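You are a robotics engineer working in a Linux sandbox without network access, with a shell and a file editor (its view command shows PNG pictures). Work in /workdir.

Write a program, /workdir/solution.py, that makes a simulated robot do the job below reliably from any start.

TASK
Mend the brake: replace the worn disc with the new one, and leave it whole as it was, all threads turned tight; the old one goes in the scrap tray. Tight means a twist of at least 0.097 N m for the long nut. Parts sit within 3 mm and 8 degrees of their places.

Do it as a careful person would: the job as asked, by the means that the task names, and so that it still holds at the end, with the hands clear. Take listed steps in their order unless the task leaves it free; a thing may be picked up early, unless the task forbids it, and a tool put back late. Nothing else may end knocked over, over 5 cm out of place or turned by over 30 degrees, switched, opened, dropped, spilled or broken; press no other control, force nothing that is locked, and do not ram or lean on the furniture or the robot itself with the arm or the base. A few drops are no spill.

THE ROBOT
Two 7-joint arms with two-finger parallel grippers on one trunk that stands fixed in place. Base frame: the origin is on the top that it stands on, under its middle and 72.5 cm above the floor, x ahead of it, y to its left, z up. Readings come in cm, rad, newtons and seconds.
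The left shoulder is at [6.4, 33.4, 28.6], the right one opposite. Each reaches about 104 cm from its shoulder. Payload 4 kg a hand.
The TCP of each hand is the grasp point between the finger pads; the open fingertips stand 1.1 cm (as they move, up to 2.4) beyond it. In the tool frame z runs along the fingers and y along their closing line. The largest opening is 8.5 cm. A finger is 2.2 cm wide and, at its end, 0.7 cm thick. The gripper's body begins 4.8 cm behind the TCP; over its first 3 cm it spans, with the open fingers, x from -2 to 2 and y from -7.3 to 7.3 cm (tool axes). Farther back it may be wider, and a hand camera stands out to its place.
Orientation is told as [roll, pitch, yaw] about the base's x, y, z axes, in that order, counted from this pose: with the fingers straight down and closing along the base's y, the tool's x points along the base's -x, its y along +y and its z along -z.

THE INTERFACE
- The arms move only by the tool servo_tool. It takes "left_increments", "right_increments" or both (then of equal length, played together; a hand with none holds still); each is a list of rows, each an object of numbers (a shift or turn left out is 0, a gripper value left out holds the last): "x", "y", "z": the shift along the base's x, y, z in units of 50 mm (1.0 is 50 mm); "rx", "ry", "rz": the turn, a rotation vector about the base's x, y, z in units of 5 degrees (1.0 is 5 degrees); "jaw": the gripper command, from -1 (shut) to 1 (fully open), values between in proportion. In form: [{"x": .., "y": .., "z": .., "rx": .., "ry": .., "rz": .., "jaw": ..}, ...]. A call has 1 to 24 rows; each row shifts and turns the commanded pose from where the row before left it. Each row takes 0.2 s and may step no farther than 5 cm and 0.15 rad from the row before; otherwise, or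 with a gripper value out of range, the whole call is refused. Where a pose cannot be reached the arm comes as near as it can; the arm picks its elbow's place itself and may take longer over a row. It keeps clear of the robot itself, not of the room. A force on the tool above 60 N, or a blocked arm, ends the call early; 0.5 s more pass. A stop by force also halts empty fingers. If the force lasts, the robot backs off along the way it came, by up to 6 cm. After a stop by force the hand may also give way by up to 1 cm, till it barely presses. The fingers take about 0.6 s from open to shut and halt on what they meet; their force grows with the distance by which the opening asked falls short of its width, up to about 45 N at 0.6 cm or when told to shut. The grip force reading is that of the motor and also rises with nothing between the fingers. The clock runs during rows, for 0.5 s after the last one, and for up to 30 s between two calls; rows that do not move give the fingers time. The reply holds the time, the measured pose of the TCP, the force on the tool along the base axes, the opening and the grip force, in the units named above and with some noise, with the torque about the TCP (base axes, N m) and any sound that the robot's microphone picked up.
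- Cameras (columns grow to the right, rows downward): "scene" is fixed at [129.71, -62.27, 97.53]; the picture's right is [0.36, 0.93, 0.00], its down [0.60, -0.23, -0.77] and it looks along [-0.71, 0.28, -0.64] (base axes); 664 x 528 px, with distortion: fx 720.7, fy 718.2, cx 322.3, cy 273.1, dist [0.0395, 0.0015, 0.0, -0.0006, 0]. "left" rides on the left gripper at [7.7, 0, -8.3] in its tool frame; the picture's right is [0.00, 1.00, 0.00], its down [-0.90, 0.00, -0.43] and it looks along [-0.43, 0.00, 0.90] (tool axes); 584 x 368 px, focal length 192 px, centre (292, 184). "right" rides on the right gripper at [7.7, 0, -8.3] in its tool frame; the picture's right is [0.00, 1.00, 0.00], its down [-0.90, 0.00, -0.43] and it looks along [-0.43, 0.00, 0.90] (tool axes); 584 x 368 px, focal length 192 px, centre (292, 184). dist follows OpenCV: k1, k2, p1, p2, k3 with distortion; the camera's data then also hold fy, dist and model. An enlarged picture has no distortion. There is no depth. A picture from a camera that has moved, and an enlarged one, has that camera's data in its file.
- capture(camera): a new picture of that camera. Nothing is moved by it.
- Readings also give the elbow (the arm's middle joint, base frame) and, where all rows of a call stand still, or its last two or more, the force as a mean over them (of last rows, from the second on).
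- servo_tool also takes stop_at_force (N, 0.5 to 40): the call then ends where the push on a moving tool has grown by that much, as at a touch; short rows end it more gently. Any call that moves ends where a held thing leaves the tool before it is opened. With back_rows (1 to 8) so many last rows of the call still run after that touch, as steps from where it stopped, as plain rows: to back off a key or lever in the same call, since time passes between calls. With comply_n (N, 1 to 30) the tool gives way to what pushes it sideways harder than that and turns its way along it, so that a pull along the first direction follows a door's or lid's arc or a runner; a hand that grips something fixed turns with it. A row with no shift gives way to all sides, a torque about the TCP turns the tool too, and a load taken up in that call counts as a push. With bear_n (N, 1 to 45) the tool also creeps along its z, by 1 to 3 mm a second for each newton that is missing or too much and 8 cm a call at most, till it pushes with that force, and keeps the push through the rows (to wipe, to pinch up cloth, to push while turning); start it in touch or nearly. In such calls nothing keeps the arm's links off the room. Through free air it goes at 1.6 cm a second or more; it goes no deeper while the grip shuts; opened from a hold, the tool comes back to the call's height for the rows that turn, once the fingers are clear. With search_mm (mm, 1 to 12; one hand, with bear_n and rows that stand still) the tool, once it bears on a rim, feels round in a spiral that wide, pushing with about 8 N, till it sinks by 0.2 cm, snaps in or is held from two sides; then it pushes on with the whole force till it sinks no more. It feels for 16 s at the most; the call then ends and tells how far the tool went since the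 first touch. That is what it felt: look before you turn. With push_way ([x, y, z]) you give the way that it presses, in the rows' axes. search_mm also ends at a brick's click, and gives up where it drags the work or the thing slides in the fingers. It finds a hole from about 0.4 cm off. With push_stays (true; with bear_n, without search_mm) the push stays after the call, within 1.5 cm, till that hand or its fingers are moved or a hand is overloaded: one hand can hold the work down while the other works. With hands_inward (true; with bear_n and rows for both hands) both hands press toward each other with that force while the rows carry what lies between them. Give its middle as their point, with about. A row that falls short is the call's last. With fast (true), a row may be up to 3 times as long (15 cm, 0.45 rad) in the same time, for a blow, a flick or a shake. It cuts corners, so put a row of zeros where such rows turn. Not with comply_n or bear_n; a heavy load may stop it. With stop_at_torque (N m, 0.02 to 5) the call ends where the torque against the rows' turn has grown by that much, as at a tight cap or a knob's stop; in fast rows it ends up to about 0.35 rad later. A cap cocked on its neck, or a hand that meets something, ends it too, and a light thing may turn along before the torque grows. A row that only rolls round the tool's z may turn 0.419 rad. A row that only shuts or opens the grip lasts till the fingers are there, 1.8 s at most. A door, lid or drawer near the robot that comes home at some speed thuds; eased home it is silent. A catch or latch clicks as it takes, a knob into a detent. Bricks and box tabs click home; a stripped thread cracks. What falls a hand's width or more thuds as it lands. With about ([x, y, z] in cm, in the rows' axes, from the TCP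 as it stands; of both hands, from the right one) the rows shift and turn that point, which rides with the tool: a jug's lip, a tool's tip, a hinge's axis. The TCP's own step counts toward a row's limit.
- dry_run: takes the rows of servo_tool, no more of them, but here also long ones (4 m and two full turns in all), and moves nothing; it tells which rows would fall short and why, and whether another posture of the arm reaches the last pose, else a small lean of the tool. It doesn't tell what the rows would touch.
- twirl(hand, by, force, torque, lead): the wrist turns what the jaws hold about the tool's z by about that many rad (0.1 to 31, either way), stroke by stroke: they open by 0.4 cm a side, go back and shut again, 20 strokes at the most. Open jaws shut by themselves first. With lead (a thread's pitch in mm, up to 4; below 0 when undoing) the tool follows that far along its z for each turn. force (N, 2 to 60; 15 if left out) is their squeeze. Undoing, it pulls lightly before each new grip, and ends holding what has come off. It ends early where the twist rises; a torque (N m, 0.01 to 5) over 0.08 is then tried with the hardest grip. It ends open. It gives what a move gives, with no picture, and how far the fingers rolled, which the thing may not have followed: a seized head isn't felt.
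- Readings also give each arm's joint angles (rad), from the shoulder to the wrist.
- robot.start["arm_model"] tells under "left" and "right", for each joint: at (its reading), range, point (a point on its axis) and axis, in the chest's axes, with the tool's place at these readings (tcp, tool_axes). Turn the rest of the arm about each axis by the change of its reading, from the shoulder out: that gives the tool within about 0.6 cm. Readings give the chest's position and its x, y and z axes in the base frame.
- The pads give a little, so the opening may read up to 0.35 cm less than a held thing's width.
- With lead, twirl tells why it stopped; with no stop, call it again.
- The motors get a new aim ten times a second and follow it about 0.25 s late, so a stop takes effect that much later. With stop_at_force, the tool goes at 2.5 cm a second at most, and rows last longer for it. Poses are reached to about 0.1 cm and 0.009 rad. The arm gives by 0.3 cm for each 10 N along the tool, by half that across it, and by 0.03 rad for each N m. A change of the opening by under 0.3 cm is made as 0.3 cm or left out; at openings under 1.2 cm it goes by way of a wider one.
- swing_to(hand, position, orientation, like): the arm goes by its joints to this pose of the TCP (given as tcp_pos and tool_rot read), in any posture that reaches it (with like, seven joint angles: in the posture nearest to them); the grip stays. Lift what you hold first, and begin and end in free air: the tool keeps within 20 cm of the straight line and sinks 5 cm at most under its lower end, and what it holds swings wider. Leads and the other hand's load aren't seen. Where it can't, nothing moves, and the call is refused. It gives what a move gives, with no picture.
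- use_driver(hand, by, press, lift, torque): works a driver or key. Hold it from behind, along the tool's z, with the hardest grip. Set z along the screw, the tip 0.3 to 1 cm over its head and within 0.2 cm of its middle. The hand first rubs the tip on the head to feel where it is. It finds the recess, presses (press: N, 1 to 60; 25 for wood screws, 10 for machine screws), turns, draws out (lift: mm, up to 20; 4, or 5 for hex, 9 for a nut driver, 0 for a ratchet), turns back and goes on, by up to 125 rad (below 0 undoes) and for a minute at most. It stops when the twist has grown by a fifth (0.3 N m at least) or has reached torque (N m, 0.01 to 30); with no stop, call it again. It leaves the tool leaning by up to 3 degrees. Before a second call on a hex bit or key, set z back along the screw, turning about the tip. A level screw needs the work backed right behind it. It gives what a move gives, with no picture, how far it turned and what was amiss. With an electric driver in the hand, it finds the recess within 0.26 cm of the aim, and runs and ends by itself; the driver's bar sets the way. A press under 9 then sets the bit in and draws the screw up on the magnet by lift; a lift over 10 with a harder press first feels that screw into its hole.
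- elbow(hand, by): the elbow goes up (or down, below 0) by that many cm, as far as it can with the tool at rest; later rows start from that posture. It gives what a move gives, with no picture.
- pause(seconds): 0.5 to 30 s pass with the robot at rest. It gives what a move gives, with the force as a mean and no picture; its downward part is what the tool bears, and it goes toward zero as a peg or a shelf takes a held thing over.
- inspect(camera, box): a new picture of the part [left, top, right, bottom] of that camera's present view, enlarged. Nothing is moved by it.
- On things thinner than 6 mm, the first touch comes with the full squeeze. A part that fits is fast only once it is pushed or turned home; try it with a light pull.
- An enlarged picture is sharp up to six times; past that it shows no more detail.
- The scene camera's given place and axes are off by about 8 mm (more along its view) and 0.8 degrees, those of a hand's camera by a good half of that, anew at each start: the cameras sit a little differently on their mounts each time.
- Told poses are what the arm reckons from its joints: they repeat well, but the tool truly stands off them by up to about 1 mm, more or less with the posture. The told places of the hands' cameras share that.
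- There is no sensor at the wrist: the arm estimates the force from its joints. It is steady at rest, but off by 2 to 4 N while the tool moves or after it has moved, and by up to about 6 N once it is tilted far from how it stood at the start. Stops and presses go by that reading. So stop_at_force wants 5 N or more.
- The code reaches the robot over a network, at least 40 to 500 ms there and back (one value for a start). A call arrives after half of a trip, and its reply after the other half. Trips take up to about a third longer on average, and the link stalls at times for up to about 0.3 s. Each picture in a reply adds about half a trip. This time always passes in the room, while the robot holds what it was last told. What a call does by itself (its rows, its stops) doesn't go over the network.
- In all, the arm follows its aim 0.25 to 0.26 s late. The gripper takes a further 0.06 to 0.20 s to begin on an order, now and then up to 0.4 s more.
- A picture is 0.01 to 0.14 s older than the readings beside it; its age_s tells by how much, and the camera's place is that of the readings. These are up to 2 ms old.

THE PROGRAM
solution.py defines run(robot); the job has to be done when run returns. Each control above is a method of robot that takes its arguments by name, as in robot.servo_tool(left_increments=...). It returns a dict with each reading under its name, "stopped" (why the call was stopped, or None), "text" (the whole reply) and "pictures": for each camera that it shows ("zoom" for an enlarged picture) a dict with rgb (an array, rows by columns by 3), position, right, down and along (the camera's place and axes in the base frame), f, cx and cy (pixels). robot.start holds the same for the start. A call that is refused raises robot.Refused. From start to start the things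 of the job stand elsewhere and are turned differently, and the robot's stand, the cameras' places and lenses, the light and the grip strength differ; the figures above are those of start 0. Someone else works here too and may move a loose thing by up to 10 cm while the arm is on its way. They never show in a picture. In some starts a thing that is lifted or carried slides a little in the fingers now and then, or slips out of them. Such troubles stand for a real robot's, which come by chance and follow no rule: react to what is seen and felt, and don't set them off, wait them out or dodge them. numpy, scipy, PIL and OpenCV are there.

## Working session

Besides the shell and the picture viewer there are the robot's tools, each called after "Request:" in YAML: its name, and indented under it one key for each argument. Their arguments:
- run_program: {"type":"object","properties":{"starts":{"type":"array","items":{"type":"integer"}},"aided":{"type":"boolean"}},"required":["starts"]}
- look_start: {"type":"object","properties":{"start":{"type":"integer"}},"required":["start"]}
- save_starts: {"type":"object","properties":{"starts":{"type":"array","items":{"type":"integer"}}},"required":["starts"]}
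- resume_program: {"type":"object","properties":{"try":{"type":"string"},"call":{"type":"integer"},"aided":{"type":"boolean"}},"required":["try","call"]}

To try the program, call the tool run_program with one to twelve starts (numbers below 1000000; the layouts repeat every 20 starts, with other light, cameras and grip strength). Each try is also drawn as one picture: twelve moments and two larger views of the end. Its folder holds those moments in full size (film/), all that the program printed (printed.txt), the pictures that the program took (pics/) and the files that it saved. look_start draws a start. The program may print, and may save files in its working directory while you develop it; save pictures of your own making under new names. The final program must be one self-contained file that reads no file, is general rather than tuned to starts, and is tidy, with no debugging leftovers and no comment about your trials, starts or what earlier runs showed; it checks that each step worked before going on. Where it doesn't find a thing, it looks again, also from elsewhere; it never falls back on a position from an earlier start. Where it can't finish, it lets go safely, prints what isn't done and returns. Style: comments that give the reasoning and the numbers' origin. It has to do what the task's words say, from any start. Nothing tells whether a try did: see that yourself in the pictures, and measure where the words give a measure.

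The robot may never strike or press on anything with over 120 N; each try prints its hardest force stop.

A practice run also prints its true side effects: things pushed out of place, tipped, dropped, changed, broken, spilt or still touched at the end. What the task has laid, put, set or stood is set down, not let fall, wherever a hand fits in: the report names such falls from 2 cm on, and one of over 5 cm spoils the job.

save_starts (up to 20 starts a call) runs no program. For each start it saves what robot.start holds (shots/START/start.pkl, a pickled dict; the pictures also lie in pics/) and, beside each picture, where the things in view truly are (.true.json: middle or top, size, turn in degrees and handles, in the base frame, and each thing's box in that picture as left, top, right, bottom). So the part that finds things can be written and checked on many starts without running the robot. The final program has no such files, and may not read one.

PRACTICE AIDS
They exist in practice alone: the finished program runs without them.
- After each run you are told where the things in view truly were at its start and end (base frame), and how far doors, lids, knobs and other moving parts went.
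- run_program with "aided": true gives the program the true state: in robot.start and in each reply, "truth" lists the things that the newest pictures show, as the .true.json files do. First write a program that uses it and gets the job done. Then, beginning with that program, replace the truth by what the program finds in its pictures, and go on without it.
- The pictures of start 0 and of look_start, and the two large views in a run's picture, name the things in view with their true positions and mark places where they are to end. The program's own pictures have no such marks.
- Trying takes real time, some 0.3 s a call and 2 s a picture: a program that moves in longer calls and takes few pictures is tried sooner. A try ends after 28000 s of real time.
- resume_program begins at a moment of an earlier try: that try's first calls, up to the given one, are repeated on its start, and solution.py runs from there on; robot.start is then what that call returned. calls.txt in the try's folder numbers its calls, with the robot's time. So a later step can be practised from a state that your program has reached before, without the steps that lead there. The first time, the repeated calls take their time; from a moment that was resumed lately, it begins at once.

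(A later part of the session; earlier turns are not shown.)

```bash
cd /workdir && cat src/d_arm.py src/e_bench.py
```

```text
# ---------------------------------------------------------------- the arms

UPPER_ARM, FOREARM, WRIST_TO_TCP = 42.08, 31.44, 30.95      # from the robot's arm_model
# The hand camera in the hand's frame (see pose): columns are right, down, along, place.
CAMERA = np.array([[0, 0.902, 0.431, -7.7], [1, 0, 0, 0], [0, 0.431, -0.902, 8.3], [0, 0, 0, 1]])
HIGH = 38.0             # TCP height for overviews and swings: 10 cm over the leaflet
TOUCH = 6.0             # N; the force reading drifts by up to 4 N in motion
OUT_OF_REACH = "out of reach"


def jaw_row(opening):
    return {"jaw": float(np.clip(2 * opening / MAX_OPENING - 1, -1, 1))}


def step_row(start, end):
    """The servo row from one pose to the next, in its units of 5 cm and 5 degrees."""
    turn = Rotation.from_matrix(end[:3, :3] @ start[:3, :3].T).as_rotvec(degrees=True)
    values = np.r_[end[:3, 3] - start[:3, 3], turn] / 5
    return dict(zip(("x", "y", "z", "rx", "ry", "rz"), map(float, values)))


class Arm:
    """One arm. aim is the pose it was last told, from which the next rows count."""

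    def __init__(self, robot, side):
        self.robot, self.side = robot, side
        model = robot.start["arm_model"][side]
        # The shoulder lies on the first joint's axis, at the second joint's height.
        self.shoulder = (np.array([*model["point"][0][:2], model["point"][1][2]])
                         + robot.start["chest position"])
        self.sign = np.sign(model["axis"][0][2])        # the arms' odd joints are mirrored
        self.mount = np.zeros(6)
        # The held part, the lie that it was taken from, the grip, and its pose in the hand's frame.
        self.holding = self.lie = self.grip = self.grasp = None
        self.picture_size = robot.start["pictures"][side]["rgb"].shape[1::-1]
        self.focal = robot.start["pictures"][side]["f"]
        self.reply = robot.start
        self.aim = self.pose

    def read(self, name):
        return self.reply[f"{self.side}_{name}"]

    @property
    def pose(self):
        return pose(self.read("tcp_pos"), *self.read("tool_rot")[::-1])

    @property
    def z(self):
        return self.read("tcp_pos")[2]

    # Postures

    def bearing(self, point):
        return float(np.arctan2(point[1] - self.shoulder[1], point[0] - self.shoulder[0]))

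    def easy_yaw(self, point):
        """The hand's yaw over a point at which the last joint is in the middle of its range."""
        return self.bearing(point) + np.pi

    def postures(self, hands):
        """Joint angles for a hand pose, or a stack of them, with the elbow straight up; and
        whether each pose is in reach with 0.1 rad or more left to every joint's stop."""
        out = place_of(hands) + WRIST_TO_TCP * hands[..., :3, 2] - self.shoulder
        bend = np.arccos(np.clip(((out ** 2).sum(-1) - UPPER_ARM ** 2 - FOREARM ** 2)
                                 / (2 * UPPER_ARM * FOREARM), -1, 1))
        swing = np.arctan2(out[..., 1], out[..., 0])
        lift = (np.arctan2(np.hypot(out[..., 0], out[..., 1]), out[..., 2])
                - np.arctan2(FOREARM * np.sin(bend), UPPER_ARM + FOREARM * np.cos(bend)))
        forearm = Rotation.from_euler("ZY", np.stack([swing, lift + bend], -1).reshape(-1, 2))
        # With all joints at 0 the hand points straight up, its frame rolled by half a turn.
        rest = (forearm.inv().as_matrix().reshape(*swing.shape, 3, 3) @ hands[..., :3, :3]
                * [1, -1, -1])
        twist = np.arctan2(rest[..., 1, 2], rest[..., 0, 2])
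        nod = np.arccos(np.clip(rest[..., 2, 2], -1, 1))
        spin = np.arctan2(rest[..., 2, 1], -rest[..., 2, 0])
        # A hand that points away from the shoulder gets there by nodding backwards.
        back = abs(twist) > 2.0
        twist, nod, spin = wrap(twist + np.pi * back), np.where(back, -nod, nod), wrap(spin + np.pi * back)
        # The arm is also kept off the stretched elbow, where it moves badly.
        in_reach = (bend > 0.45) & (bend < 2.4) & (abs(swing) < 2.2) & (abs(nod) < 1.92) & (abs(spin) < 2.95)
        return np.stack([swing * self.sign, lift, 0 * lift, bend, -twist * self.sign, nod,
                         -spin * self.sign], -1), in_reach

    # Moving

    def call(self, control, **arguments):
        try:
            self.reply = getattr(self.robot, control)(**arguments)
        except self.robot.Refused as refusal:
            self.aim = self.pose
            raise Trouble(f"the robot refused a move: {refusal}") from refusal
        # The pads give, so the opening may read up to 0.35 cm under a held part's width.
        if self.holding and ("left the tool" in (self.reply["stopped"] or "")
                             or self.read("opening") < 0.8 * self.grip.width - 0.35):
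            part = self.release()
            part.lose()
            raise Trouble(f"the {part.name} slipped out of the fingers")
        return self.reply

    def release(self):
        """Note that the held part is on its own from here on."""
        part, self.holding = self.holding, None
        part.pose, self.aim = self.pose @ self.grasp, self.pose
        return part

    def play(self, rows, **options):
        """Run rows, 24 to a call. Gives why they ended early, or None."""
        for first in range(0, len(rows), 24):
            reply = self.call("servo_tool", **{f"{self.side}_increments": rows[first:first + 24]},
                              **options)
            if reply["stopped"] or OUT_OF_REACH in reply["text"]:
                self.aim = self.pose
                return reply["stopped"] or OUT_OF_REACH
        return None

    def path(self, goal, step):
        """Poses on the way to a goal. Distance and bearing from the shoulder change evenly,
        and so does the last joint's angle: the way then never crosses the unreachable zone
        at the shoulder or that joint's end stop. It starts and ends gently."""
        def coordinates(hand, spin_near):
            place = place_of(hand)
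            roll, pitch, yaw = Rotation.from_matrix(hand[:3, :3]).as_euler("xyz")
            spin = spin_near + wrap(yaw - self.easy_yaw(place) - spin_near)
            return np.array([flat(place - self.shoulder), self.bearing(place), place[2],
                             spin, pitch, roll])

        def hand_at(values):
            place = self.shoulder * [1, 1, 0] + heading(values[1]) * values[0] + UP * values[2]
            return pose(place, values[3] + values[1] + np.pi, values[4], values[5])

        # Twirling may leave the hand more than half a turn from its easy yaw.
        start = coordinates(self.aim, self.read("joint angles")[6] * self.sign)
        end = coordinates(goal, 0.0 if apart(self.aim, goal)[1] > 0.1 else start[3])
        change = abs(end - start)
        length = np.linalg.norm([change[0], change[1] * max(start[0], end[0]), change[2]])
        turn = np.linalg.norm([change[1] + change[3], change[4], change[5]])
        count = int(np.ceil(max(length / step, turn / 0.135, 0.1)))     # 0.15 rad a row at most
        speeds = np.r_[0.4, np.ones(count), 0.4] if count > 2 else np.ones(count)
        return [hand_at(start + share * (end - start))
                for share in np.cumsum(speeds) / speeds.sum()]

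    def trace(self, poses, opening=None, **options):
        rows = [step_row(start, end) for start, end in zip([self.aim] + poses, poses)]
        if opening is not None:
            rows[0].update(jaw_row(opening))
        self.aim = poses[-1]
        return self.play(rows, **options)

    def go(self, goal, step=3.0, opening=None, exact=False):
        """Move through free air, and check that the hand got there."""
        for attempt in range(3):
            why = self.trace(self.path(goal, step), opening)
            distance, angle = apart(goal, self.pose)
            # Poses are reached to 0.1 cm and 0.009 rad; more is an offset left in the aim.
            if distance < (0.1 if exact else 0.2) and angle < (0.01 if exact else 0.02):
                return
            self.aim = self.pose
            if np.linalg.norm(self.read("ft_force")) > 2 * TOUCH:
                raise Trouble(f"the {self.side} hand is held up")
        if distance > 0.3 or angle > 0.03:
            raise Trouble(f"the {self.side} hand stopped {distance:.1f} cm short: {why}")

    def rise(self, z, step=3.0):
        """Go straight up to a height, or as far as the arm reaches."""
        if self.aim[2, 3] < z:
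            self.trace(self.path(at_height(self.aim, z), step))

    def swing(self, goal):
        """Go to a pose high in free air by the joints, ending with the elbow straight up.
        Servo rows keep whatever posture the arm has, which may run into a joint's stop."""
        joints, in_reach = self.postures(goal)
        if not in_reach:
            return False
        try:
            self.call("swing_to", hand=self.side, position=place_of(goal).tolist(),
                      orientation=Rotation.from_matrix(goal[:3, :3]).as_euler("xyz").tolist(),
                      like=joints.tolist())
        except Trouble:
            return False
        self.aim = self.pose
        return apart(goal, self.pose)[0] < 1.0

    def stand_by(self, bearing):
        """Wait high up at a bearing from the shoulder, with the elbow over the hand."""
        goal = pose(self.shoulder * [1, 1, 0] + heading(bearing) * 40 + UP * (HIGH + 8), bearing + np.pi)
        self.rise(HIGH)
        if not self.swing(goal):
            self.go(goal)

    def jaw(self, opening):
        self.play([jaw_row(opening)])
        return self.read("opening")

    def lower(self, goal, force=TOUCH, step=0.25):
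        """Go on toward a goal until something is touched; tells whether it was. A stop
        counts only if a second try gets no farther, since the force reading drifts."""
        for attempt in range(5):
            before = place_of(self.pose)
            if not self.trace(self.path(goal, step), stop_at_force=force):
                return False
            if attempt and np.linalg.norm(place_of(self.pose) - before) < 0.12:
                break
        return True

    def press(self, rows, **options):
        """Run rows while the tool bears down."""
        self.play(rows, push_way=[0, 0, -1], **options)
        self.aim = self.pose

    # Looking

    def look(self, point=None, half=None):
        """The hand camera's whole view, or the part that shows half (cm) around a point."""
        if point is None:
            picture = self.robot.capture(camera=self.side)["pictures"][self.side]
        else:
            local = carried(np.linalg.inv(self.pose @ CAMERA @ nudge(self.mount)), point)
            size, depth = np.array(self.picture_size), max(local[2], 1.0)
            # Enlarging by more than six times adds no detail.
            halves = size / 2 * np.clip(2 * self.focal * half / depth / size[1], 1 / 6, 1)
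            middle = np.clip(size / 2 + self.focal * local[:2] / depth, halves, size - halves)
            box = np.rint(np.r_[middle - halves, middle + halves]).astype(int).tolist()
            picture = self.robot.inspect(camera=self.side, box=box)["pictures"]["zoom"]
        return View(picture, self.mount, self.pose, self.read("opening"))


# ---------------------------------------------------------------- the bench

CELL = 0.25             # cm; about one pixel of a hand camera 46 cm above the bench
MAP_HALF = 60.0
TALL = 27.0             # the height taken for what isn't known: that of the leaflet
HOVER = 5.0             # cm short of its goal at which the hand looks and aims
MARGIN = 2.5            # cm kept clear on the way; the arm cuts corners by about 1 cm
STEEP = 1.1             # rad; a hand that leans more has its wrist too near the bench
DRAG = 4.0              # cm; as much as a finger needs beside a part, with some slip


def hand_spheres(opening):
    """The hand and wrist as spheres (x, y, z, radius) in the hand's frame."""
    half, tip = opening / 2, -finger_reach(opening)
    side = [(0.6, half + 0.3, tip + 0.5, 0.5), (-0.6, half + 0.3, tip + 0.5, 0.5),
            (0, half + 0.2, tip + 2.0, 1.1), (0, half + 0.6, tip + 3.8, 1.2),
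            (0, half + 1.8, 3.8, 1.7), (0, 5.0, 6.5, 2.1), (-5.5, 2.2, 16.5, 3.0)]
    middle = [(0, 0, 8.5, 3.8), (0, 0, 13, 5.5), (0, 0, 19, 4.8), (0, 0, 25, 4.8),
              (0, 0, 31, 5.5), (-7.9, 0, 8.5, 2.6)]
    return np.array(side + [(x, -y, z, r) for x, y, z, r in side] + middle)


def load_spheres(arm):
    """The held part as spheres in the hand's frame. A part that slides swings by some 18
    degrees; their radius covers half of that, and MARGIN the rest."""
    shape = arm.holding.shape
    ends = [circle(share * shape.radius, z, count)[:, :3] for z in (0, shape.height)
            for share, count in ((1, 16), (0.6, 8), (0, 1))]
    hull = carried(arm.grasp, np.vstack(ends))
    return np.c_[hull, np.full(len(hull), 0.16 * shape.height)]


def squaring(hold):
    """The turn about a part's own axis after which the fingers close along its x and the
    hand is on its y side. However the part then leans (see Shape.resting), they close level."""
    if abs(hold[2, 1]) > 0.7:           # they close along that axis, so it makes no odds
        return np.eye(4)
    angle = np.arctan2(hold[1, 1], hold[0, 1])
    return pose((0, 0, 0), np.pi * (heading(angle + QUARTER) @ hold[:3, 2] < -1e-6) - angle)


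def squared(holds):
    """The distinct holds that remain after squaring, and which of them each hold becomes."""
    holds = np.array([squaring(hold) @ hold for hold in holds])
    _, first, which = np.unique(holds.round(4) + 0.0, axis=0, return_index=True, return_inverse=True)
    return holds[first], which.ravel()


class Goals:
    """Poses to which a part may be brought, their merits, and how far the hand may lean
    there. With free, the part may also be turned about its own axis."""

    def __init__(self, poses, merits=0.0, free=False, lean=STEEP):
        self.poses = np.reshape(poses, (-1, 4, 4))
        self.merits = np.ravel(merits) + np.zeros(len(self.poses))
        self.free, self.lean = free, lean


class Bench:
    """The bench round the motor: where its top is bare, and what stands on it."""

    def __init__(self, plate, views, things, shoulders):
        self.plate, self.motor, self.things = plate, place_of(plate), things
        self.studs = []
        # The terminal box is taken to be on each side of the motor that isn't seen to be free.
        self.box_sides = [side for side in (turned(plate, k * QUARTER) for k in range(4))
                          if not any(self.lacks_box(view, side) for view in views)]
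        self.refused = []               # hand poses that the arm has failed to reach
        # The robot's own stand: the arms' feet, and the post with its bracket.
        self.stand = [(pose(shoulder * [1, 1, 0]), 0, 0, 6.5, 60) for shoulder in shoulders]
        self.stand += [(np.eye(4), 0, 0, 2.5, 100)]
        xs, ys = np.meshgrid(*[np.arange(-MAP_HALF, MAP_HALF, CELL)] * 2, indexing="ij")
< truncated lines 299-384 >
...e @ pose((7, 0, 0)), 2.5, 3.3, 0, BOX_TOP) for side in self.box_sides]
        solids += [(self.plate @ pose((x, y, 0)), 0, 0, 0.7, 1.3)       # the plate's bolts
                   for x in (-7, 7) for y in (-7, 7)]
        solids += [(pose(stud), 0, 0, 0.45, STUD_TOP) for stud in self.studs]
        return solids + [solid for thing in self.things if thing is not skip and thing.pose is not None
                         for solid in thing.solids]

    @staticmethod
    def distance(points, solids):
        """From each point to the nearest solid; below zero inside one."""
        nearest = np.full(points.shape[:-1], np.inf)
        for where, half_x, half_y, radius, top in solids:
            x, y = points[..., 0] - where[0, 3], points[..., 1] - where[1, 3]
            cos, sin = np.cos(yaw_of(where)), np.sin(yaw_of(where))
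            x, y = abs(cos * x + sin * y) - half_x, abs(cos * y - sin * x) - half_y
            aside = (np.hypot(np.maximum(x, 0), np.maximum(y, 0)) + np.minimum(np.maximum(x, y), 0)
                     - radius)
            above = points[..., 2] - top
            nearest = np.minimum(nearest, np.hypot(np.maximum(aside, 0), np.maximum(above, 0))
                                 + np.minimum(np.maximum(aside, above), 0))
        return nearest

    def gap(self, points, solids):
        """The level distance from points to the nearest solid, however low that is."""
        return self.distance(points - UP * 100, solids)

    def floors(self, view, part, point):
        """The heights on which a part may rest along the line of sight to a point: the bench,
        and the tops of what stands on it. Those within a centimetre count as one."""
        floors = [0.0]
        for solid in self.solids(skip=part):
            _, half_x, half_y, radius, top = solid
            middle = on_sightline(view, point, top + part.shape.height / 2)
            if (min(half_x, half_y) + radius > 0.8 and self.gap(middle, [solid]) < 1.0
                    and min(abs(top - floor) for floor in floors) > 1.0):
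                floors.append(top)
        return floors

    def room(self, hands, spheres, solids, floor=0.0):
        """The least clearance of spheres that ride with each of a stack of hand poses."""
        points = carried(hands, spheres[:, :3])
        # The unknown is taken as upright walls, which errs by 2 cm or more on the safe side.
        unknown = np.maximum(self.to_unknown[self.cell(points)] + 2, points[..., 2] - TALL)
        nearest = np.min([self.distance(points, solids), unknown, points[..., 2] - floor], axis=0)
        return (nearest - spheres[:, 3]).min(-1)

    def ease(self, arm, hands, part, grip, most_lean=STEEP):
        """How well each of a stack of hand poses suits for taking or leaving a part: clear of
        all else, nearly upright, with the wrist near mid range. Minus infinity where it won't do."""
        joints, usable = arm.postures(hands)
        usable &= arm.postures(hands @ pose(UP * HOVER))[1] & (lean_of(hands) < most_lean)
        usable &= abs(hands[..., 2, 1]) < 0.6
        for refused in self.refused:
            usable &= ((np.linalg.norm(place_of(hands - refused)[..., :2], axis=-1) > 4)
                       | (np.linalg.norm((hands - refused)[..., :3, :3], axis=(-2, -1)) > 0.7))
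        hands, joints, spheres = hands[usable], joints[usable], hand_spheres(grip.wide)
        solids = self.solids(skip=part) + self.stand
        # The fingers pass close to things by design, and feel their way; the rest of the hand
        # wants more room. The spheres stand out from the true shapes by about 0.5 cm.
        fingers = spheres[:, 2] < 3
        finger_room, body_room = (self.room(hands, spheres[some], solids) for some in (fingers, ~fingers))
        lean, bend, spin = lean_of(hands), joints[:, 3], abs(joints[:, 6])
        score = np.full(usable.shape, -np.inf)
        score[usable] = np.where(
            (finger_room > -0.5) & (body_room > -0.5),
            2 * np.minimum(finger_room, 0.5) + 5 * np.minimum(finger_room + 0.1, 0)
            + np.minimum(body_room, 3.0) + 2 * np.minimum(body_room, 0.5)
            - 2.5 * lean - 2 * lean ** 2 - 10 * abs(hands[:, 2, 1])
            - 0.15 * spin ** 2 - 3 * np.maximum(spin - 2.4, 0) - 0.3 * joints[:, 4] ** 2
            - 3 * np.maximum(bend - 2.2, 0) - 2 * np.maximum(0.7 - bend, 0), -np.inf)
        return score

    # Plans

    def worth(self, arm, part, grip, holds, goals):
        """The merit of each goal (rows) for a part in each of some holds (columns)."""
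        holds, which = squared(holds) if goals.free else (holds, np.arange(len(holds)))
        ease = self.ease(arm, goals.poses[:, None] @ holds, part, grip, goals.lean)
        return (ease + goals.merits[:, None])[:, which]

    def best_hold(self, arm, part, goals):
        """The best way to take a part as it lies that also serves at a goal: the part's pose,
        a grip and one of its holds. None if there is none."""
        best, most = None, -np.inf
        # Only the proper grip will do for putting a part on the motor.
        for rank, grip in enumerate(part.lie.grips[:None if goals.free else 1]):
            for where in part.like_poses:
                score = self.ease(arm, where @ grip.holds, part, grip) - 1.5 * bool(rank)
                holds, score = grip.holds[np.isfinite(score)], score[np.isfinite(score)]
                if len(holds) and len(goals.poses):
                    score += self.worth(arm, part, grip, holds, goals).max(0)
                    if score.max() > most:
                        best, most = (where, grip, holds[score.argmax()]), score.max()
        return best

    def best_goal(self, arm, goals):
        """The pose to which the held part is best brought; None if no goal can be reached."""
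        hold = np.linalg.inv(arm.grasp)
        score = self.worth(arm, arm.holding, arm.grip, hold[None], goals)[:, 0]
        if not np.isfinite(score).any():
            return None
        return goals.poses[score.argmax()] @ (squaring(hold) if goals.free else np.eye(4))

    def best_drag(self, arm, part):
        """How to draw a part into the open under the fingertips: the hand's pose on top of it,
        and the shift. None if the hand can't get at it."""
        middle, top = part.shape.middle(part.pose), max(solid[-1] for solid in part.solids)
        hands = at_height(pose(middle), top) @ TOUCHING.holds
        ease = self.ease(arm, hands, part, TOUCHING)
        hands, ease = hands[np.isfinite(ease)], ease[np.isfinite(ease)]
        # What is lower than the part's underside is no obstacle to it.
        solids = [solid for solid in self.solids(skip=part) + self.stand if solid[-1] > 2 * middle[2] - top + 0.3]
        best, most = None, -np.inf
        for way in [heading(angle) * DRAG for angle in ALL_ROUND] if len(hands) else []:
            track = middle + np.linspace(0, 1, 5)[:, None] * way
            gaps = np.minimum(self.gap(track, solids), self.to_unknown[self.cell(track)]) - part.shape.radius
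            if gaps.min() < min(gaps[0], 0.3) - 0.2 or self.to_edge[self.cell(track[-1])] < 6:
                continue
            score = ease + gaps[-1] * 2 + np.min([self.ease(arm, pose(way * share) @ hands, part, TOUCHING)
                                                  for share in (0.5, 1)], axis=0)
            if score.max() > most:
                best, most = (hands[score.argmax()], way), score.max()
        return best

    def sites(self, arm, spots, part, radius):
        """How well spots on the bench suit a part: with room round it, away from the edge and
        the robot's stand, and in the ring (29 to 67 cm out) that an upright hand reaches."""
        out, off_motor = (spots - arm.shoulder)[:, :2], (spots - self.motor)[:, :2]
        reach, distance = np.linalg.norm(out, axis=1) + 1e-6, np.linalg.norm(off_motor, axis=1)
        # On its way out to the spot the arm should pass the post by 10 cm.
        share = np.clip(-out @ arm.shoulder[:2] / reach ** 2, 0, 1)
        past_post = np.linalg.norm(arm.shoulder[:2] + share[:, None] * out, axis=1)
        gap = np.minimum(self.gap(spots, self.solids(skip=part) + self.stand),
                         self.to_unknown[self.cell(spots)] - 2) - radius
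        brink = self.to_edge[self.cell(spots)] - radius
        halfway = self.to_unknown[self.cell(self.motor + (spots - self.motor) * [[[0.4]], [[0.7]]])]
        # Gaps count up to what the open hand needs.
        score = (np.minimum(gap, 3.0) + 0.15 * np.minimum(gap, 5.0)
                 + 0.4 * np.minimum(brink, 5.0) + 0.2 * np.minimum(brink, 14.0)
                 - 0.08 * distance - 0.3 * np.maximum(7 - halfway.min(0), 0)
                 - 0.3 * np.maximum(abs(reach - 48) - 19, 0) - 1.5 * np.maximum(10 - past_post, 0)
                 - 0.3 * np.maximum(14 - self.gap(spots, self.stand), 0))
        # One thing should not stand under the way from the motor to another.
        for other in self.things:
            if other is not part and other.pose is not None and not other.mounted:
                x, y, _ = place_of(other.pose) - self.motor
                angle = abs(wrap(np.arctan2(off_motor[:, 1], off_motor[:, 0]) - np.arctan2(y, x)))
                score -= 0.1 * np.maximum(6 - angle * np.minimum(distance, np.hypot(x, y)), 0)
        # A wide part stands safely with a quarter of its radius over the edge.
        return np.where((gap > 0.7) & (brink > -0.25 * radius) & (abs(reach - 50) < 30), score, -np.inf)

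    def places(self, arm, part, lean, avoid=()):
        """Goals on the bare bench for a part at a lean, from which it can be taken on again."""
        spots = self.points[::4, ::4].reshape(-1, 3)
        spots = spots[np.linalg.norm(spots - self.motor, axis=1) < 48]
        radius = part.shape.radius if lean == 0 else np.hypot(part.shape.radius, part.shape.height / 2)
        # The way should be short, the more so with the weak holds on a part that has toppled.
        score = (self.sites(arm, spots, part, radius) - (0.2 if part.lie.lean else 0.05)
                 * np.linalg.norm((spots - place_of(part.pose))[:, :2], axis=1))
        for spot in avoid:
            score[np.linalg.norm((spots - spot)[:, :2], axis=1) < 2 * radius + 1] = -np.inf
        # The magnet comes off last and needs much room: leave it a good place.
        magnet, = (thing for thing in self.things if thing.shape is MAGNET)
        if part is not magnet and (magnet.seat is None or magnet.mounted and not magnet.handled):
            later = self.sites(arm, spots, part, MAGNET.radius)
            top = np.argsort(-later)[:400]
            left = np.linalg.norm(spots[:, None] - spots[top], axis=2) > radius + MAGNET.radius + 1.5
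            score += np.maximum(np.where(left, later[top], -np.inf).max(1), -20)
        chosen, merits = [], []
        while len(chosen) < 20 and np.isfinite(score.max()):
            chosen.append(pose(spots[score.argmax()]))
            merits.append(score.max())
            score[np.linalg.norm(spots - place_of(chosen[-1]), axis=1) < 3.5] = -np.inf
        chosen = np.reshape(chosen, (-1, 1, 4, 4))
        turns = chosen @ np.array([pose((0, 0, 0), yaw) for yaw in ALL_ROUND[::2]])
        lie = part.lie_at(lean if lean >= QUARTER else 0.0)
        grip = lie.grips[0]
        if lie.lean:        # one hold has to take it up, and to right it further on the spot
            up, down = (self.ease(arm, turns[:, :, None] @ part.shape.resting(lean) @ squared(grip.holds)[0],
                                  part, grip) for lean in (lean, lie.aims[0]))
            again = (up + down.max(1, keepdims=True)).max(2)
        else:               # upright, it can be taken from any side
            again = self.ease(arm, chosen @ grip.holds, part, grip, part.seat_lean).max(1, keepdims=True)
        return Goals(turns @ part.shape.resting(lean), np.array(merits)[:, None] + again + np.zeros(12),
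                     free=True)

    def safe_heights(self, poses, spheres, solids, margins=MARGIN):
        """For each hand pose, the least height from which on spheres clear everything."""
        low, high = np.full(len(poses), -0.5), np.full(len(poses), 36.0)
        for halving in range(7):
            lift = (low + high) / 2
            lifted = poses.copy()
            lifted[:, 2, 3] += lift
            free = self.room(lifted, spheres, solids, floor=-np.inf) >= margins
            low, high = np.where(free, low, lift), np.where(free, lift, high)
        # Over the bare bench, 4 cm leave room for a nut or disc that has been moved into the way.
        lowest = (carried(poses, spheres[:, :3])[..., 2] - spheres[:, 3]).min(1)
        return poses[:, 2, 3] + np.maximum(np.maximum(high, 0), 4.0 - lowest)

    def route(self, arm, goal, step):
        """Poses that lead to a goal. Of a straight and some bowed ways the one is taken that
        stays lowest and well on the bench, so that what slips comes to least harm."""
        straight = np.array([arm.aim] + arm.path(goal, step))
        spheres, solids = hand_spheres(arm.read("opening")), self.solids(skip=arm.holding)
        if arm.holding:
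            spheres = np.vstack([spheres, load_spheres(arm)])
        ends, index = straight[[0, -1]], np.arange(len(straight))
        end_room = np.maximum(self.room(ends, spheres, solids, floor=-np.inf) - 0.1, 0)
        across = np.cross(UP, place_of(goal - arm.aim)) * np.sin(np.pi * index / index[-1])[:, None]

        def bowed(share):
            poses = straight.copy()
            poses[:, :3, 3] += share * across
            # Where the way begins or ends close to something, the margin grows from there.
            from_ends = np.linalg.norm(place_of(poses[:, None] - ends)[..., :2], axis=2)
            margins = np.minimum((end_room + 0.4 * from_ends).min(1), MARGIN)
            heights = self.safe_heights(poses, spheres, solids, margins)
            # Keep each height for the neighbouring poses too, and climb one step a row at most.
            poses[:, 2, 3] = (heights - step * np.maximum(abs(index[:, None] - index) - 1, 0)).max(1)
            return poses

        def cost(poses):
            way = np.linalg.norm(np.diff(place_of(poses), axis=0), axis=1).sum()
            brink = np.maximum(12 - self.to_edge[self.cell(place_of(poses))], 0).mean()
            return (poses[:, 2, 3].mean() + 0.4 * way + 1.5 * brink * bool(arm.holding)
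                    + 100 * (~arm.postures(poses)[1]).mean()
                    + 100 * (self.room(poses, spheres, self.stand) < 0).mean())

        def upright(hand, start, end):
            count = int(np.ceil(abs(end - start) / step))
            return [at_height(hand, z) for z in np.linspace(start, end, count + 1)[1:]]

        poses = min(map(bowed, (0, 0.15, -0.15, 0.3, -0.3)), key=cost)
        return (upright(arm.aim, arm.aim[2, 3], poses[0, 2, 3]) + list(poses[1:])
                + upright(goal, poses[-1, 2, 3], goal[2, 3]))
```

```bash
cd /workdir && sed -n 68,165p src/e_bench.py
```

```text
        self.refused = []               # hand poses that the arm has failed to reach
        # The robot's own stand: the arms' feet, and the post with its bracket.
        self.stand = [(pose(shoulder * [1, 1, 0]), 0, 0, 6.5, 60) for shoulder in shoulders]
        self.stand += [(np.eye(4), 0, 0, 2.5, 100)]
        xs, ys = np.meshgrid(*[np.arange(-MAP_HALF, MAP_HALF, CELL)] * 2, indexing="ij")
        self.points = self.motor + np.dstack([xs, ys, 0 * xs])
        plans = [self.plan_view(view) for view in views]
        on_top = self.front_edge(plans)
        distance = np.hypot(xs, ys)
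        bare = np.any([self.bare(*plan, on_top, distance) for plan in plans], axis=0)
        # Known things are kept as solids, and may move. In a picture they reach out beyond
        # their feet by up to 0.7 times their height.
        bare |= distance < PLATE.radius + 2
        for thing in things:
            if thing.pose is not None and not thing.mounted:
                bare |= (np.linalg.norm(self.points - place_of(thing.pose), axis=2)
                         < thing.shape.radius + 0.7 * thing.shape.height + 1.5)
        # Specks under 2 cm wide are stains and shadows' edges. Gaps under 9 cm between the
        # rest are plain parts of one thing, such as the paper between the leaflet's pictures.
        unknown = ndimage.distance_transform_edt(on_top & ~bare) * CELL > 1.0
        unknown = ndimage.distance_transform_edt(~unknown) * CELL < 1.0 + 4.5
        unknown = ndimage.distance_transform_edt(unknown) * CELL > 4.5
        unknown[[0, -1]] = unknown[:, [0, -1]] = True
        areas, _ = ndimage.label(~unknown & on_top)
        unknown = areas != np.bincount(areas[areas > 0]).argmax()      # islands don't count
        self.to_unknown = ndimage.distance_transform_edt(~(unknown & on_top)) * CELL
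        self.to_edge = (ndimage.distance_transform_edt(on_top) * CELL if not on_top.all()
                        else self.to_unknown)

    def cell(self, points):
        index = np.rint((np.asarray(points)[..., :2] - self.motor[:2] + MAP_HALF) / CELL)
        return tuple(np.moveaxis(np.clip(index, 0, len(self.points) - 1).astype(int), -1, 0))

    # The map

    def plan_view(self, view):
        """A picture laid out on the bench's plane: its colour slopes, and what it covers."""
        pixels = view.project(self.points).astype(np.float32)
        image = cv2.remap(view.rgb.astype(np.float32), pixels[..., 0], pixels[..., 1],
                          cv2.INTER_LINEAR, borderMode=cv2.BORDER_REPLICATE)
        logs = cv2.GaussianBlur(np.log(image + 20), (0, 0), 1.0)
        # The top is mottled in brightness but not in hue, so hue weighs three times as much.
        grey = logs.mean(2, keepdims=True)
        slopes = np.stack(np.gradient(grey + 3 * (logs - grey), axis=(0, 1)), axis=-1)
        return slopes, view.framed(pixels) & ~view.behind_fingers(self.points)

    def lacks_box(self, view, side):
        points = carried(side, [(8.6, y, 7.0) for y in (-1.5, 0, 1.5)])
        pixels = view.project(points)
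        return (view.framed(pixels) & ~view.sample(view.tint("green"), pixels) & ~view.behind_fingers(points)
                & ~view.behind(points, HOOD, at_height(side, HOOD_SEAT))).all()

    def front_edge(self, plans):
        """The cells on the bench's side of its front edge. That is the one straight line
        near the motor that runs through the whole picture; the leaflet's foot is short."""
        distances, along = np.arange(PLATE.radius, 40, CELL), np.arange(-45.0, 45, 2)
        grains = [np.median(np.linalg.norm(slopes, axis=(2, 3))[seen]) for slopes, seen in plans]
        best, on_top = 0.5, np.ones(self.points.shape[:2], bool)
        for angle in np.radians(np.arange(360)):
            out = heading(angle)
            cells = self.cell(self.motor + distances[:, None, None] * out
                              + along[:, None] * np.cross(UP, out))
            hits = looks = 0
            for (slopes, seen), grain in zip(plans, grains):
                strength = np.linalg.norm(slopes[cells] @ out[:2], axis=-1) / grain
                hits += (seen[cells] * strength ** 2 / (strength ** 2 + 4)).sum(1)
                looks += seen[cells].sum(1)
            score = hits / np.maximum(looks, len(along))
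            if score.max() > best:
                best, on_top = score.max(), (self.points - self.motor) @ out < distances[score.argmax()]
        return on_top

    @staticmethod
    def bare(slopes, seen, on_top, distance):
        """The plain areas of one view that reach up to the motor's plate."""
        strength = np.linalg.norm(slopes, axis=(2, 3))
        plain = seen & on_top & (strength < 3.0 * np.median(strength[seen & on_top]))
        cores = ndimage.binary_erosion(plain, np.ones((7, 7)))      # shuts gaps in outlines
        labels, _ = ndimage.label(cores)
        ring = labels[(distance > PLATE.radius + 2) & (distance < PLATE.radius + 5)]
        cores &= (np.bincount(ring, minlength=labels.max() + 1) > 0.05 * len(ring))[labels]
        return ndimage.binary_dilation(cores, np.ones((7, 7)))

    # Clearance

    def solids(self, skip=None):
        """All that is known to stand about, in the form of Thing.solids."""
        solids = [(self.plate, 8.5, 8.5, 0, 0.6), (self.plate, 0, 0, 6.6, DISC_SEAT),
                  (self.plate, 0, 0, 0.6, STUD_TOP),        # the shaft
                  (np.eye(4), 7.5, 2.5, 2.5, 16)]           # the bracket on the robot's post
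        solids += [(side @ pose((7, 0, 0)), 2.5, 3.3, 0, BOX_TOP) for side in self.box_sides]
        solids += [(self.plate @ pose((x, y, 0)), 0, 0, 0.7, 1.3)       # the plate's bolts
                   for x in (-7, 7) for y in (-7, 7)]
        solids += [(pose(stud), 0, 0, 0.45, STUD_TOP) for stud in self.studs]
        return solids + [solid for thing in self.things if thing is not skip and thing.pose is not None
                         for solid in thing.solids]

    @staticmethod
```

```bash
cd /workdir && sed -n 1,330p src/f_job.py
```

```text
# ---------------------------------------------------------------- finding things

class Finder:
    """Knows the things of the job, and finds them with the working arm's camera."""

    def __init__(self, robot):
        self.robot = robot
        self.arms = [Arm(robot, side) for side in ("left", "right")]
        self.arm = self.spare = self.bench = None
        self.hood = Part("hood", HOOD_LIES, "green")
        self.nuts = [Part(f"long nut {k}", NUT_LIES, "yellow") for k in (1, 2, 3)]
        self.magnet = Part("magnet", MAGNET_LIES)
        self.worn = Part("worn disc", DISC_LIES)
        self.new = Part("new disc", DISC_LIES, "yellow")
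        self.tray = Thing("scrap tray", TRAY, "red")
        self.parts = [self.hood, *self.nuts, self.magnet, self.worn, self.new]
        self.things = self.parts + [self.tray]

    def travel(self, goal, opening=None):
        """Bring the hand to a pose by a way that clears all that is known."""
        arm = self.arm
        for attempt in range(2):
            why = arm.trace(self.bench.route(arm, goal, 2.5), opening)
            if not why and apart(goal, arm.pose)[0] < 1.0:
                return arm.go(goal) if apart(goal, arm.pose)[0] > 0.2 else None
            arm.aim = arm.pose
            if why and why != OUT_OF_REACH:         # it has met something
                break
        if flat(place_of(goal - arm.pose)) < 5:
            self.bench.refused.append(goal)
        raise Trouble(f"the hand can't get there: {why}")

    def others(self, thing):
        """The other parts whose places are known."""
        return [other for other in self.parts if other is not thing and other.pose is not None]

    def look(self, thing, point=None, half=None):
        """A view of a thing, with everything that may hide it as screens."""
        arm = self.arm
        view = arm.look(point, half)
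        view.screens = [(PLATE, self.bench.plate)] + [
            (other.shape, arm.pose @ arm.grasp if other is arm.holding else other.pose)
            for other in self.others(thing)]
        return view

    # The motor

    def survey(self):
        """Find the motor in the first pictures, or else in new ones from other bearings."""
        pictures = self.robot.start["pictures"].values()
        for bearing in (-0.5, 0.5, 0.0, None):
            for place in hood_candidates([View(picture) for picture in pictures])[:3]:
                with suppress(Trouble):
                    if self.visit(place):
                        return
            if bearing is None:
                raise Impasse("the motor is not to be seen")
            for arm in self.arms:
                arm.stand_by(bearing)
            pictures = [self.robot.capture(camera=name)["pictures"][name]
                        for name in ("scene", "left", "right")]

    def visit(self, place):
        """Look for the hood at a place; if it is there, calibrate on it and map the bench."""
        # 42 cm out lies the middle of the ring in which a hand can work upright.
        arm, spare = sorted(self.arms, key=lambda arm: abs(flat(place - arm.shoulder) - 42))
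        self.arm, self.spare, yaw = arm, spare, arm.easy_yaw(place)
        # The spare arm keeps its bearing, where the air is known to be free, or turns to
        # nearly straight ahead if that is farther from the motor.
        spare.stand_by(max(spare.bearing(place_of(spare.pose)), -0.175 * np.sign(spare.shoulder[1]),
                           key=lambda bearing: abs(wrap(bearing - spare.bearing(place)))))
        arm.rise(HIGH)
        if not arm.swing(pose(place + UP * HIGH, yaw)):
            arm.go(pose(place + UP * HIGH, yaw))
        views, sightings, overviews = [], [], []

        def sight_hood(half, span):
            # Uncalibrated, the hood may seem a centimetre too high or too low.
            view = arm.look(place + UP * 15, half)
            where, score = locate(view, HOOD, pose(place + UP * HOOD_SEAT), span,
                                  sigma=UPRIGHT, count=1, heights=np.arange(-1.6, 1.7, 0.4))
            if score > SEEN:
                views.append(view)
                sightings.append(where)
            return score > SEEN

        if not sight_hood(14, 6):
            return False
        place = place_of(sightings[0]) * [1, 1, 0]
        arm.go(pose(place + UP * HIGH, yaw - 1.3))
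        overviews.append(arm.look())
        for turn, z, back in ((-1.3, 25, 0), (0, 28, 6), (1.3, 24, 0)):
            arm.go(pose(place + UP * z + heading(yaw + turn) * back, yaw + turn))
            sight_hood(9, 2.5)
        arm.rise(HIGH)
        overviews.append(arm.look())
        mount, hood, score = calibrate(views, sightings)
        if len(views) < 3 or score < SEEN:
            return False
        arm.mount = mount
        for view in views + overviews:
            view.remount(mount)
        self.hood.mount(hood)
        plate, _ = locate(views[0], PLATE, at_height(hood, 0), 0.3)
        self.map_bench(plate, overviews)
        return True

    def map_bench(self, plate, overviews):
        """Find the new disc and the tray, with more views from beside the motor if need be."""
        arm, bearing = self.arm, self.arm.bearing(place_of(plate))
        for aside, turn in ((0.5, -1.3), (0.5, 1.3), (-0.5, 1.3), (-0.5, -1.3), (None, None)):
            self.new.pose, self.tray.pose = spot(self.new, overviews), spot(self.tray, overviews)
            if aside is None or not (self.new.pose is None or self.tray.pose is None):
                break
            point = arm.shoulder * [1, 1, 0] + heading(bearing + aside) * 48
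            with suppress(Trouble):
                arm.go(pose(point + UP * HIGH, arm.easy_yaw(point) + turn))
            overviews.append(arm.look())
        self.bench = Bench(plate, overviews, self.things, [arm.shoulder for arm in self.arms])

    def uncover(self, part, shape, z):
        """Find the part that has come to light on the motor's axis; gives the view of it."""
        arm, axis = self.arm, self.bench.motor
        for turn in (0.0, 1.0, -1.0):
            self.travel(pose(axis + UP * 21.5, arm.easy_yaw(axis) + turn), MAX_OPENING)
            view = arm.look(axis + UP * (z + 2), 6)
            where, score = locate(view, shape, pose(axis + UP * z), 0.3)
            if score > SEEN:
                part.mount(where)
                return view
        raise Trouble(f"the {part.name} is not to be seen on the motor")

    def find_clamp(self):
        view = self.uncover(self.magnet, CLAMPED_MAGNET, MAGNET_SEAT)
        self.bench.studs = list(carried(self.magnet.pose, STUDS))
        for nut, stud in zip(self.nuts, self.bench.studs):
            nut.mount(locate(view, NUT, at_height(pose(stud), NUT_SEAT), 0.15)[0])

    # Loose things

    def sight(self, thing, span=1.0):
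        """Look closely at a thing where it should be; if it is there, its pose is updated."""
        shape, lying = thing.outline, abs(thing.pose[2, 2]) < 0.5
        view = self.look(thing, shape.middle(thing.pose), shape.radius + span + 0.8)
        where, score = locate(view, shape, thing.pose, span, 0.0 if lying else np.pi)
        if score < SURE and shape.radius > 1 and not thing.mounted:
            # It may lean on something; a freer fit has to agree clearly better to count.
            leaning, better = fit([view], shape, where, ANYHOW, 0.3)
            if better > score + 0.15:
                where, score = leaning, better
        # Less will do for a loose thing that is found just where it was.
        seen = score > SEEN or (score > 0.4 and not thing.mounted and apart(where, thing.pose)[0] < 0.3)
        if seen:
            thing.pose = where
        return seen

    def viewpoints(self, point):
        """Bring the hand to one free pose after another that looks down on a point, and then
        on the bench round the motor."""
        arm, bench = self.arm, self.bench
        ring = [bench.motor + heading(arm.bearing(bench.motor) + k * QUARTER) * 20 for k in (1, -1, 0, 2)]
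        for place, turn in ([(point, turn) for turn in (0.0, 1.3, -1.3)]
                            + [(place, turn) for turn in (1.3, -1.3) for place in ring]):
            reach = np.clip(flat(place - arm.shoulder), 30, 58)
            place = arm.shoulder * [1, 1, 0] + heading(arm.bearing(place)) * reach
            hands = np.array([pose(place + UP * z, arm.easy_yaw(place) + turn) for z in (28, HIGH)])
            free = bench.room(hands, hand_spheres(MAX_OPENING), bench.solids() + bench.stand) > MARGIN
            # Each hand is some 20 cm across with its camera.
            if free.any() and flat(place - place_of(self.spare.pose)) > 27:
                with suppress(Trouble):
                    self.travel(hands[free.argmax()], None if arm.holding else MAX_OPENING)
                    yield

    def hunt(self, thing):
        """Find a thing that isn't where it was: from above that place, then from elsewhere."""
        if thing.pose is not None:
            thing.lose()
        last = self.bench.motor if thing.lost_at is None else thing.lost_at
        for _ in self.viewpoints(last):
            view = self.look(thing)
            if thing is self.tray:
                thing.pose = spot(thing, [view])
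            else:
                for point in self.clues(thing, view, last):
                    if self.identify(thing, point):
                        break
            if thing.pose is not None:
                return
        raise Impasse(f"the {thing.name} is not to be seen")

    def clues(self, part, view, last):
        """Points at which a wide view may show a part, the nearest to its last place first."""
        points = colour_spots(view, part, self.others(part)) if part.colour else []
        if part.shape.radius > 1:
            for lie in (part.lies[0], part.lies[-1]):
                rest = shifted(part.shape.resting(lie.lean), last * [1, 1, 0])
                points += map(part.shape.middle, search(view, lie.shape, rest, 24, np.pi, count=2))
            points.append(self.bench.motor + UP * 14)
        kept = []
        for point in points:
            if all(flat(point - other) > 0.5 * part.shape.radius for other in kept):
                kept.append(point)
        return sorted(kept, key=lambda point: flat(point - last))[:7]

    def identify(self, part, point):
        """Look for a part along the line of sight to a point. Tells if it is there."""
        bench, shape = self.bench, part.shape
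        span = 1.5 + 0.4 * shape.radius
        view = self.look(part, point, shape.radius + span + 1)
        if shape is NUT:                # its colour marks it to within 0.4 cm
            spots = [spot for spot in colour_spots(view, part, self.others(part)) if flat(spot - point) < 3]
            if not spots:
                return False
            point, span = min(spots, key=lambda spot: flat(spot - point)), 0.8
        where, score = None, 0.0
        for method in (locate_resting, locate_askew):
            if score < SURE:
                where, score = likeliest([(where, score)] + [
                    result for floor in bench.floors(view, part, point)
                    for result in method(view, part, point, span, floor) if self.credible(view, part, *result)])
        if where is None:
            return False
        part.pose, middle = where, shape.middle(where)
        if score < SURE or not part.on_bench or min(
                bench.gap(middle, bench.solids(skip=part)), bench.to_unknown[bench.cell(middle)]) < shape.radius + 1:
            self.take_bearings(part, view)
        if part.pose is not None and part.seat is not None:
            part.mounted = (flat(place_of(part.pose - part.seat)) < 0.4 and lean_of(part.pose) < 0.1
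                            and part.pose[2, 3] < STUD_TOP)
        return part.pose is not None

    def credible(self, view, part, where, score):
        """Whether a fit may be the part: on the bench, of its colour, and not its twin or a
        poor likeness of something else that is known to be there."""
        middle, covered = part.shape.middle(where), view.silhouette(part.shape, where)
        if score < SEEN or not covered.any() or self.bench.to_edge[self.bench.cell(middle)] == 0:
            return False
        # The new disc's lining makes up 0.4 of it; the worn disc and the magnet show no yellow.
        coloured = view.tint(part.colour or "yellow")[covered].mean() > (0.4 if part.shape is NUT else 0.2)
        return coloured == bool(part.colour) and not any(
            (other.shape is part.shape or score < SURE)
            and np.linalg.norm(middle - other.shape.middle(other.pose)) < 1.1 for other in self.others(part))

    def take_bearings(self, part, first):
        """Fix a part's height and lean with a second view, since one tells them poorly.
        If no second view shows it, it is given up as a mistake."""
        shape, seen, back = part.outline, part.pose, self.arm.aim
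        part.pose = None
        for _ in islice(self.viewpoints(shape.middle(seen)), 4):
            if np.linalg.norm(place_of(self.arm.pose @ CAMERA) - first.eye) < 7:
                continue
            views = [first, self.look(part, shape.middle(seen), shape.radius + 3)]
            again, _ = locate(views[1], shape, seen, 2.0, 0.0, count=2)
            middle = triangulate(views, [shape.middle(seen), shape.middle(again)])
            where, score = fit(views, shape, shifted(seen, middle - shape.middle(seen)), ANYHOW)
            if all(self.credible(view, part, where, score) for view in views):
                sunk = part.shape.resting(lean_of(where))[2, 3] - where[2, 3]
                part.pose = shifted(where, UP * max(sunk, 0))       # nothing lies in the bench
                return
        self.travel(back)


# ---------------------------------------------------------------- handling them

class Handler(Finder):
    """Takes parts and sets them down."""

    def approach(self, part, hold):
        """Hover short of a hold and look. Unless the part has moved too far for that hold, go
        in until the hand is there or touches, and give the pose that it went for."""
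        arm, planned = self.arm, part.pose @ hold
        self.travel(planned @ pose(UP * HOVER), arm.grip.wide)
        if not self.sight(part, 0.3 if part.mounted else 1.2):
            part.lose()
            raise Trouble(f"the {part.name} is not where it was")
        hand = part.pose @ hold
        distance, angle = apart(planned, hand)
        if distance > 0.6 or angle > 0.2:
            return None
        arm.go(hand @ pose(UP * 3.0), exact=True)
        arm.lower(hand, step=0.5)
        return hand

    def pick(self, part, goals):
        """Grip a part so that it can be brought to one of the goals. Tells if there is such a hold."""
        arm = self.arm
        for attempt in range(6):
            best = self.bench.best_hold(arm, part, goals)
            if best is None:
                return False
            part.pose, arm.grip, hold = best
            arm.lie, hand = part.lie, self.approach(part, hold)
            if hand is None:
                continue
            if apart(hand, arm.pose)[0] < 0.45 and abs(arm.jaw(0) - arm.grip.width) < 0.25:
                arm.holding, arm.grasp = part, np.linalg.inv(arm.pose) @ part.pose
                arm.grasp[1, 3] = np.linalg.inv(hold)[1, 3]         # the fingers centre it
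                if part.mounted and not part.handled:
                    # They also draw the hand over it, which shows its seat as the arm reckons.
                    part.seat = arm.pose @ arm.grasp
                part.handled = True
                return True
            self.let_go()
            if attempt % 2:
                self.bench.refused.append(hand)
        raise Trouble(f"the {part.name} could not be gripped")

    def check_grasp(self):
        """See how the held part lies in the fingers, and note it if it has slid."""
        arm, shape = self.arm, self.arm.lie.shape
        expected = arm.pose @ arm.grasp
        view = arm.look(carried(expected, shape.points.mean(0)), shape.radius + 1)
        arm.grasp = np.linalg.inv(view.hand) @ locate_held(view, shape, expected)

    def lift(self):
        """Draw the held part straight up: off the motor's studs, or just clear of the bench."""
        arm, part = self.arm, self.arm.holding
        z = (arm.pose @ arm.grasp)[2, 3]
        arm.rise(arm.aim[2, 3] + max(STUD_TOP + 1.2 - z if z > 9 else 0.0, 1.5), step=0.6)
        part.mounted = False
        self.check_grasp()

    def let_go(self):
        """Open the fingers and back off along them."""
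        arm = self.arm
        if arm.holding:
            arm.release()
        arm.jaw(arm.grip.wide)
        arm.aim = arm.pose
        arm.go(arm.aim @ pose(UP * HOVER), step=1.5)
```

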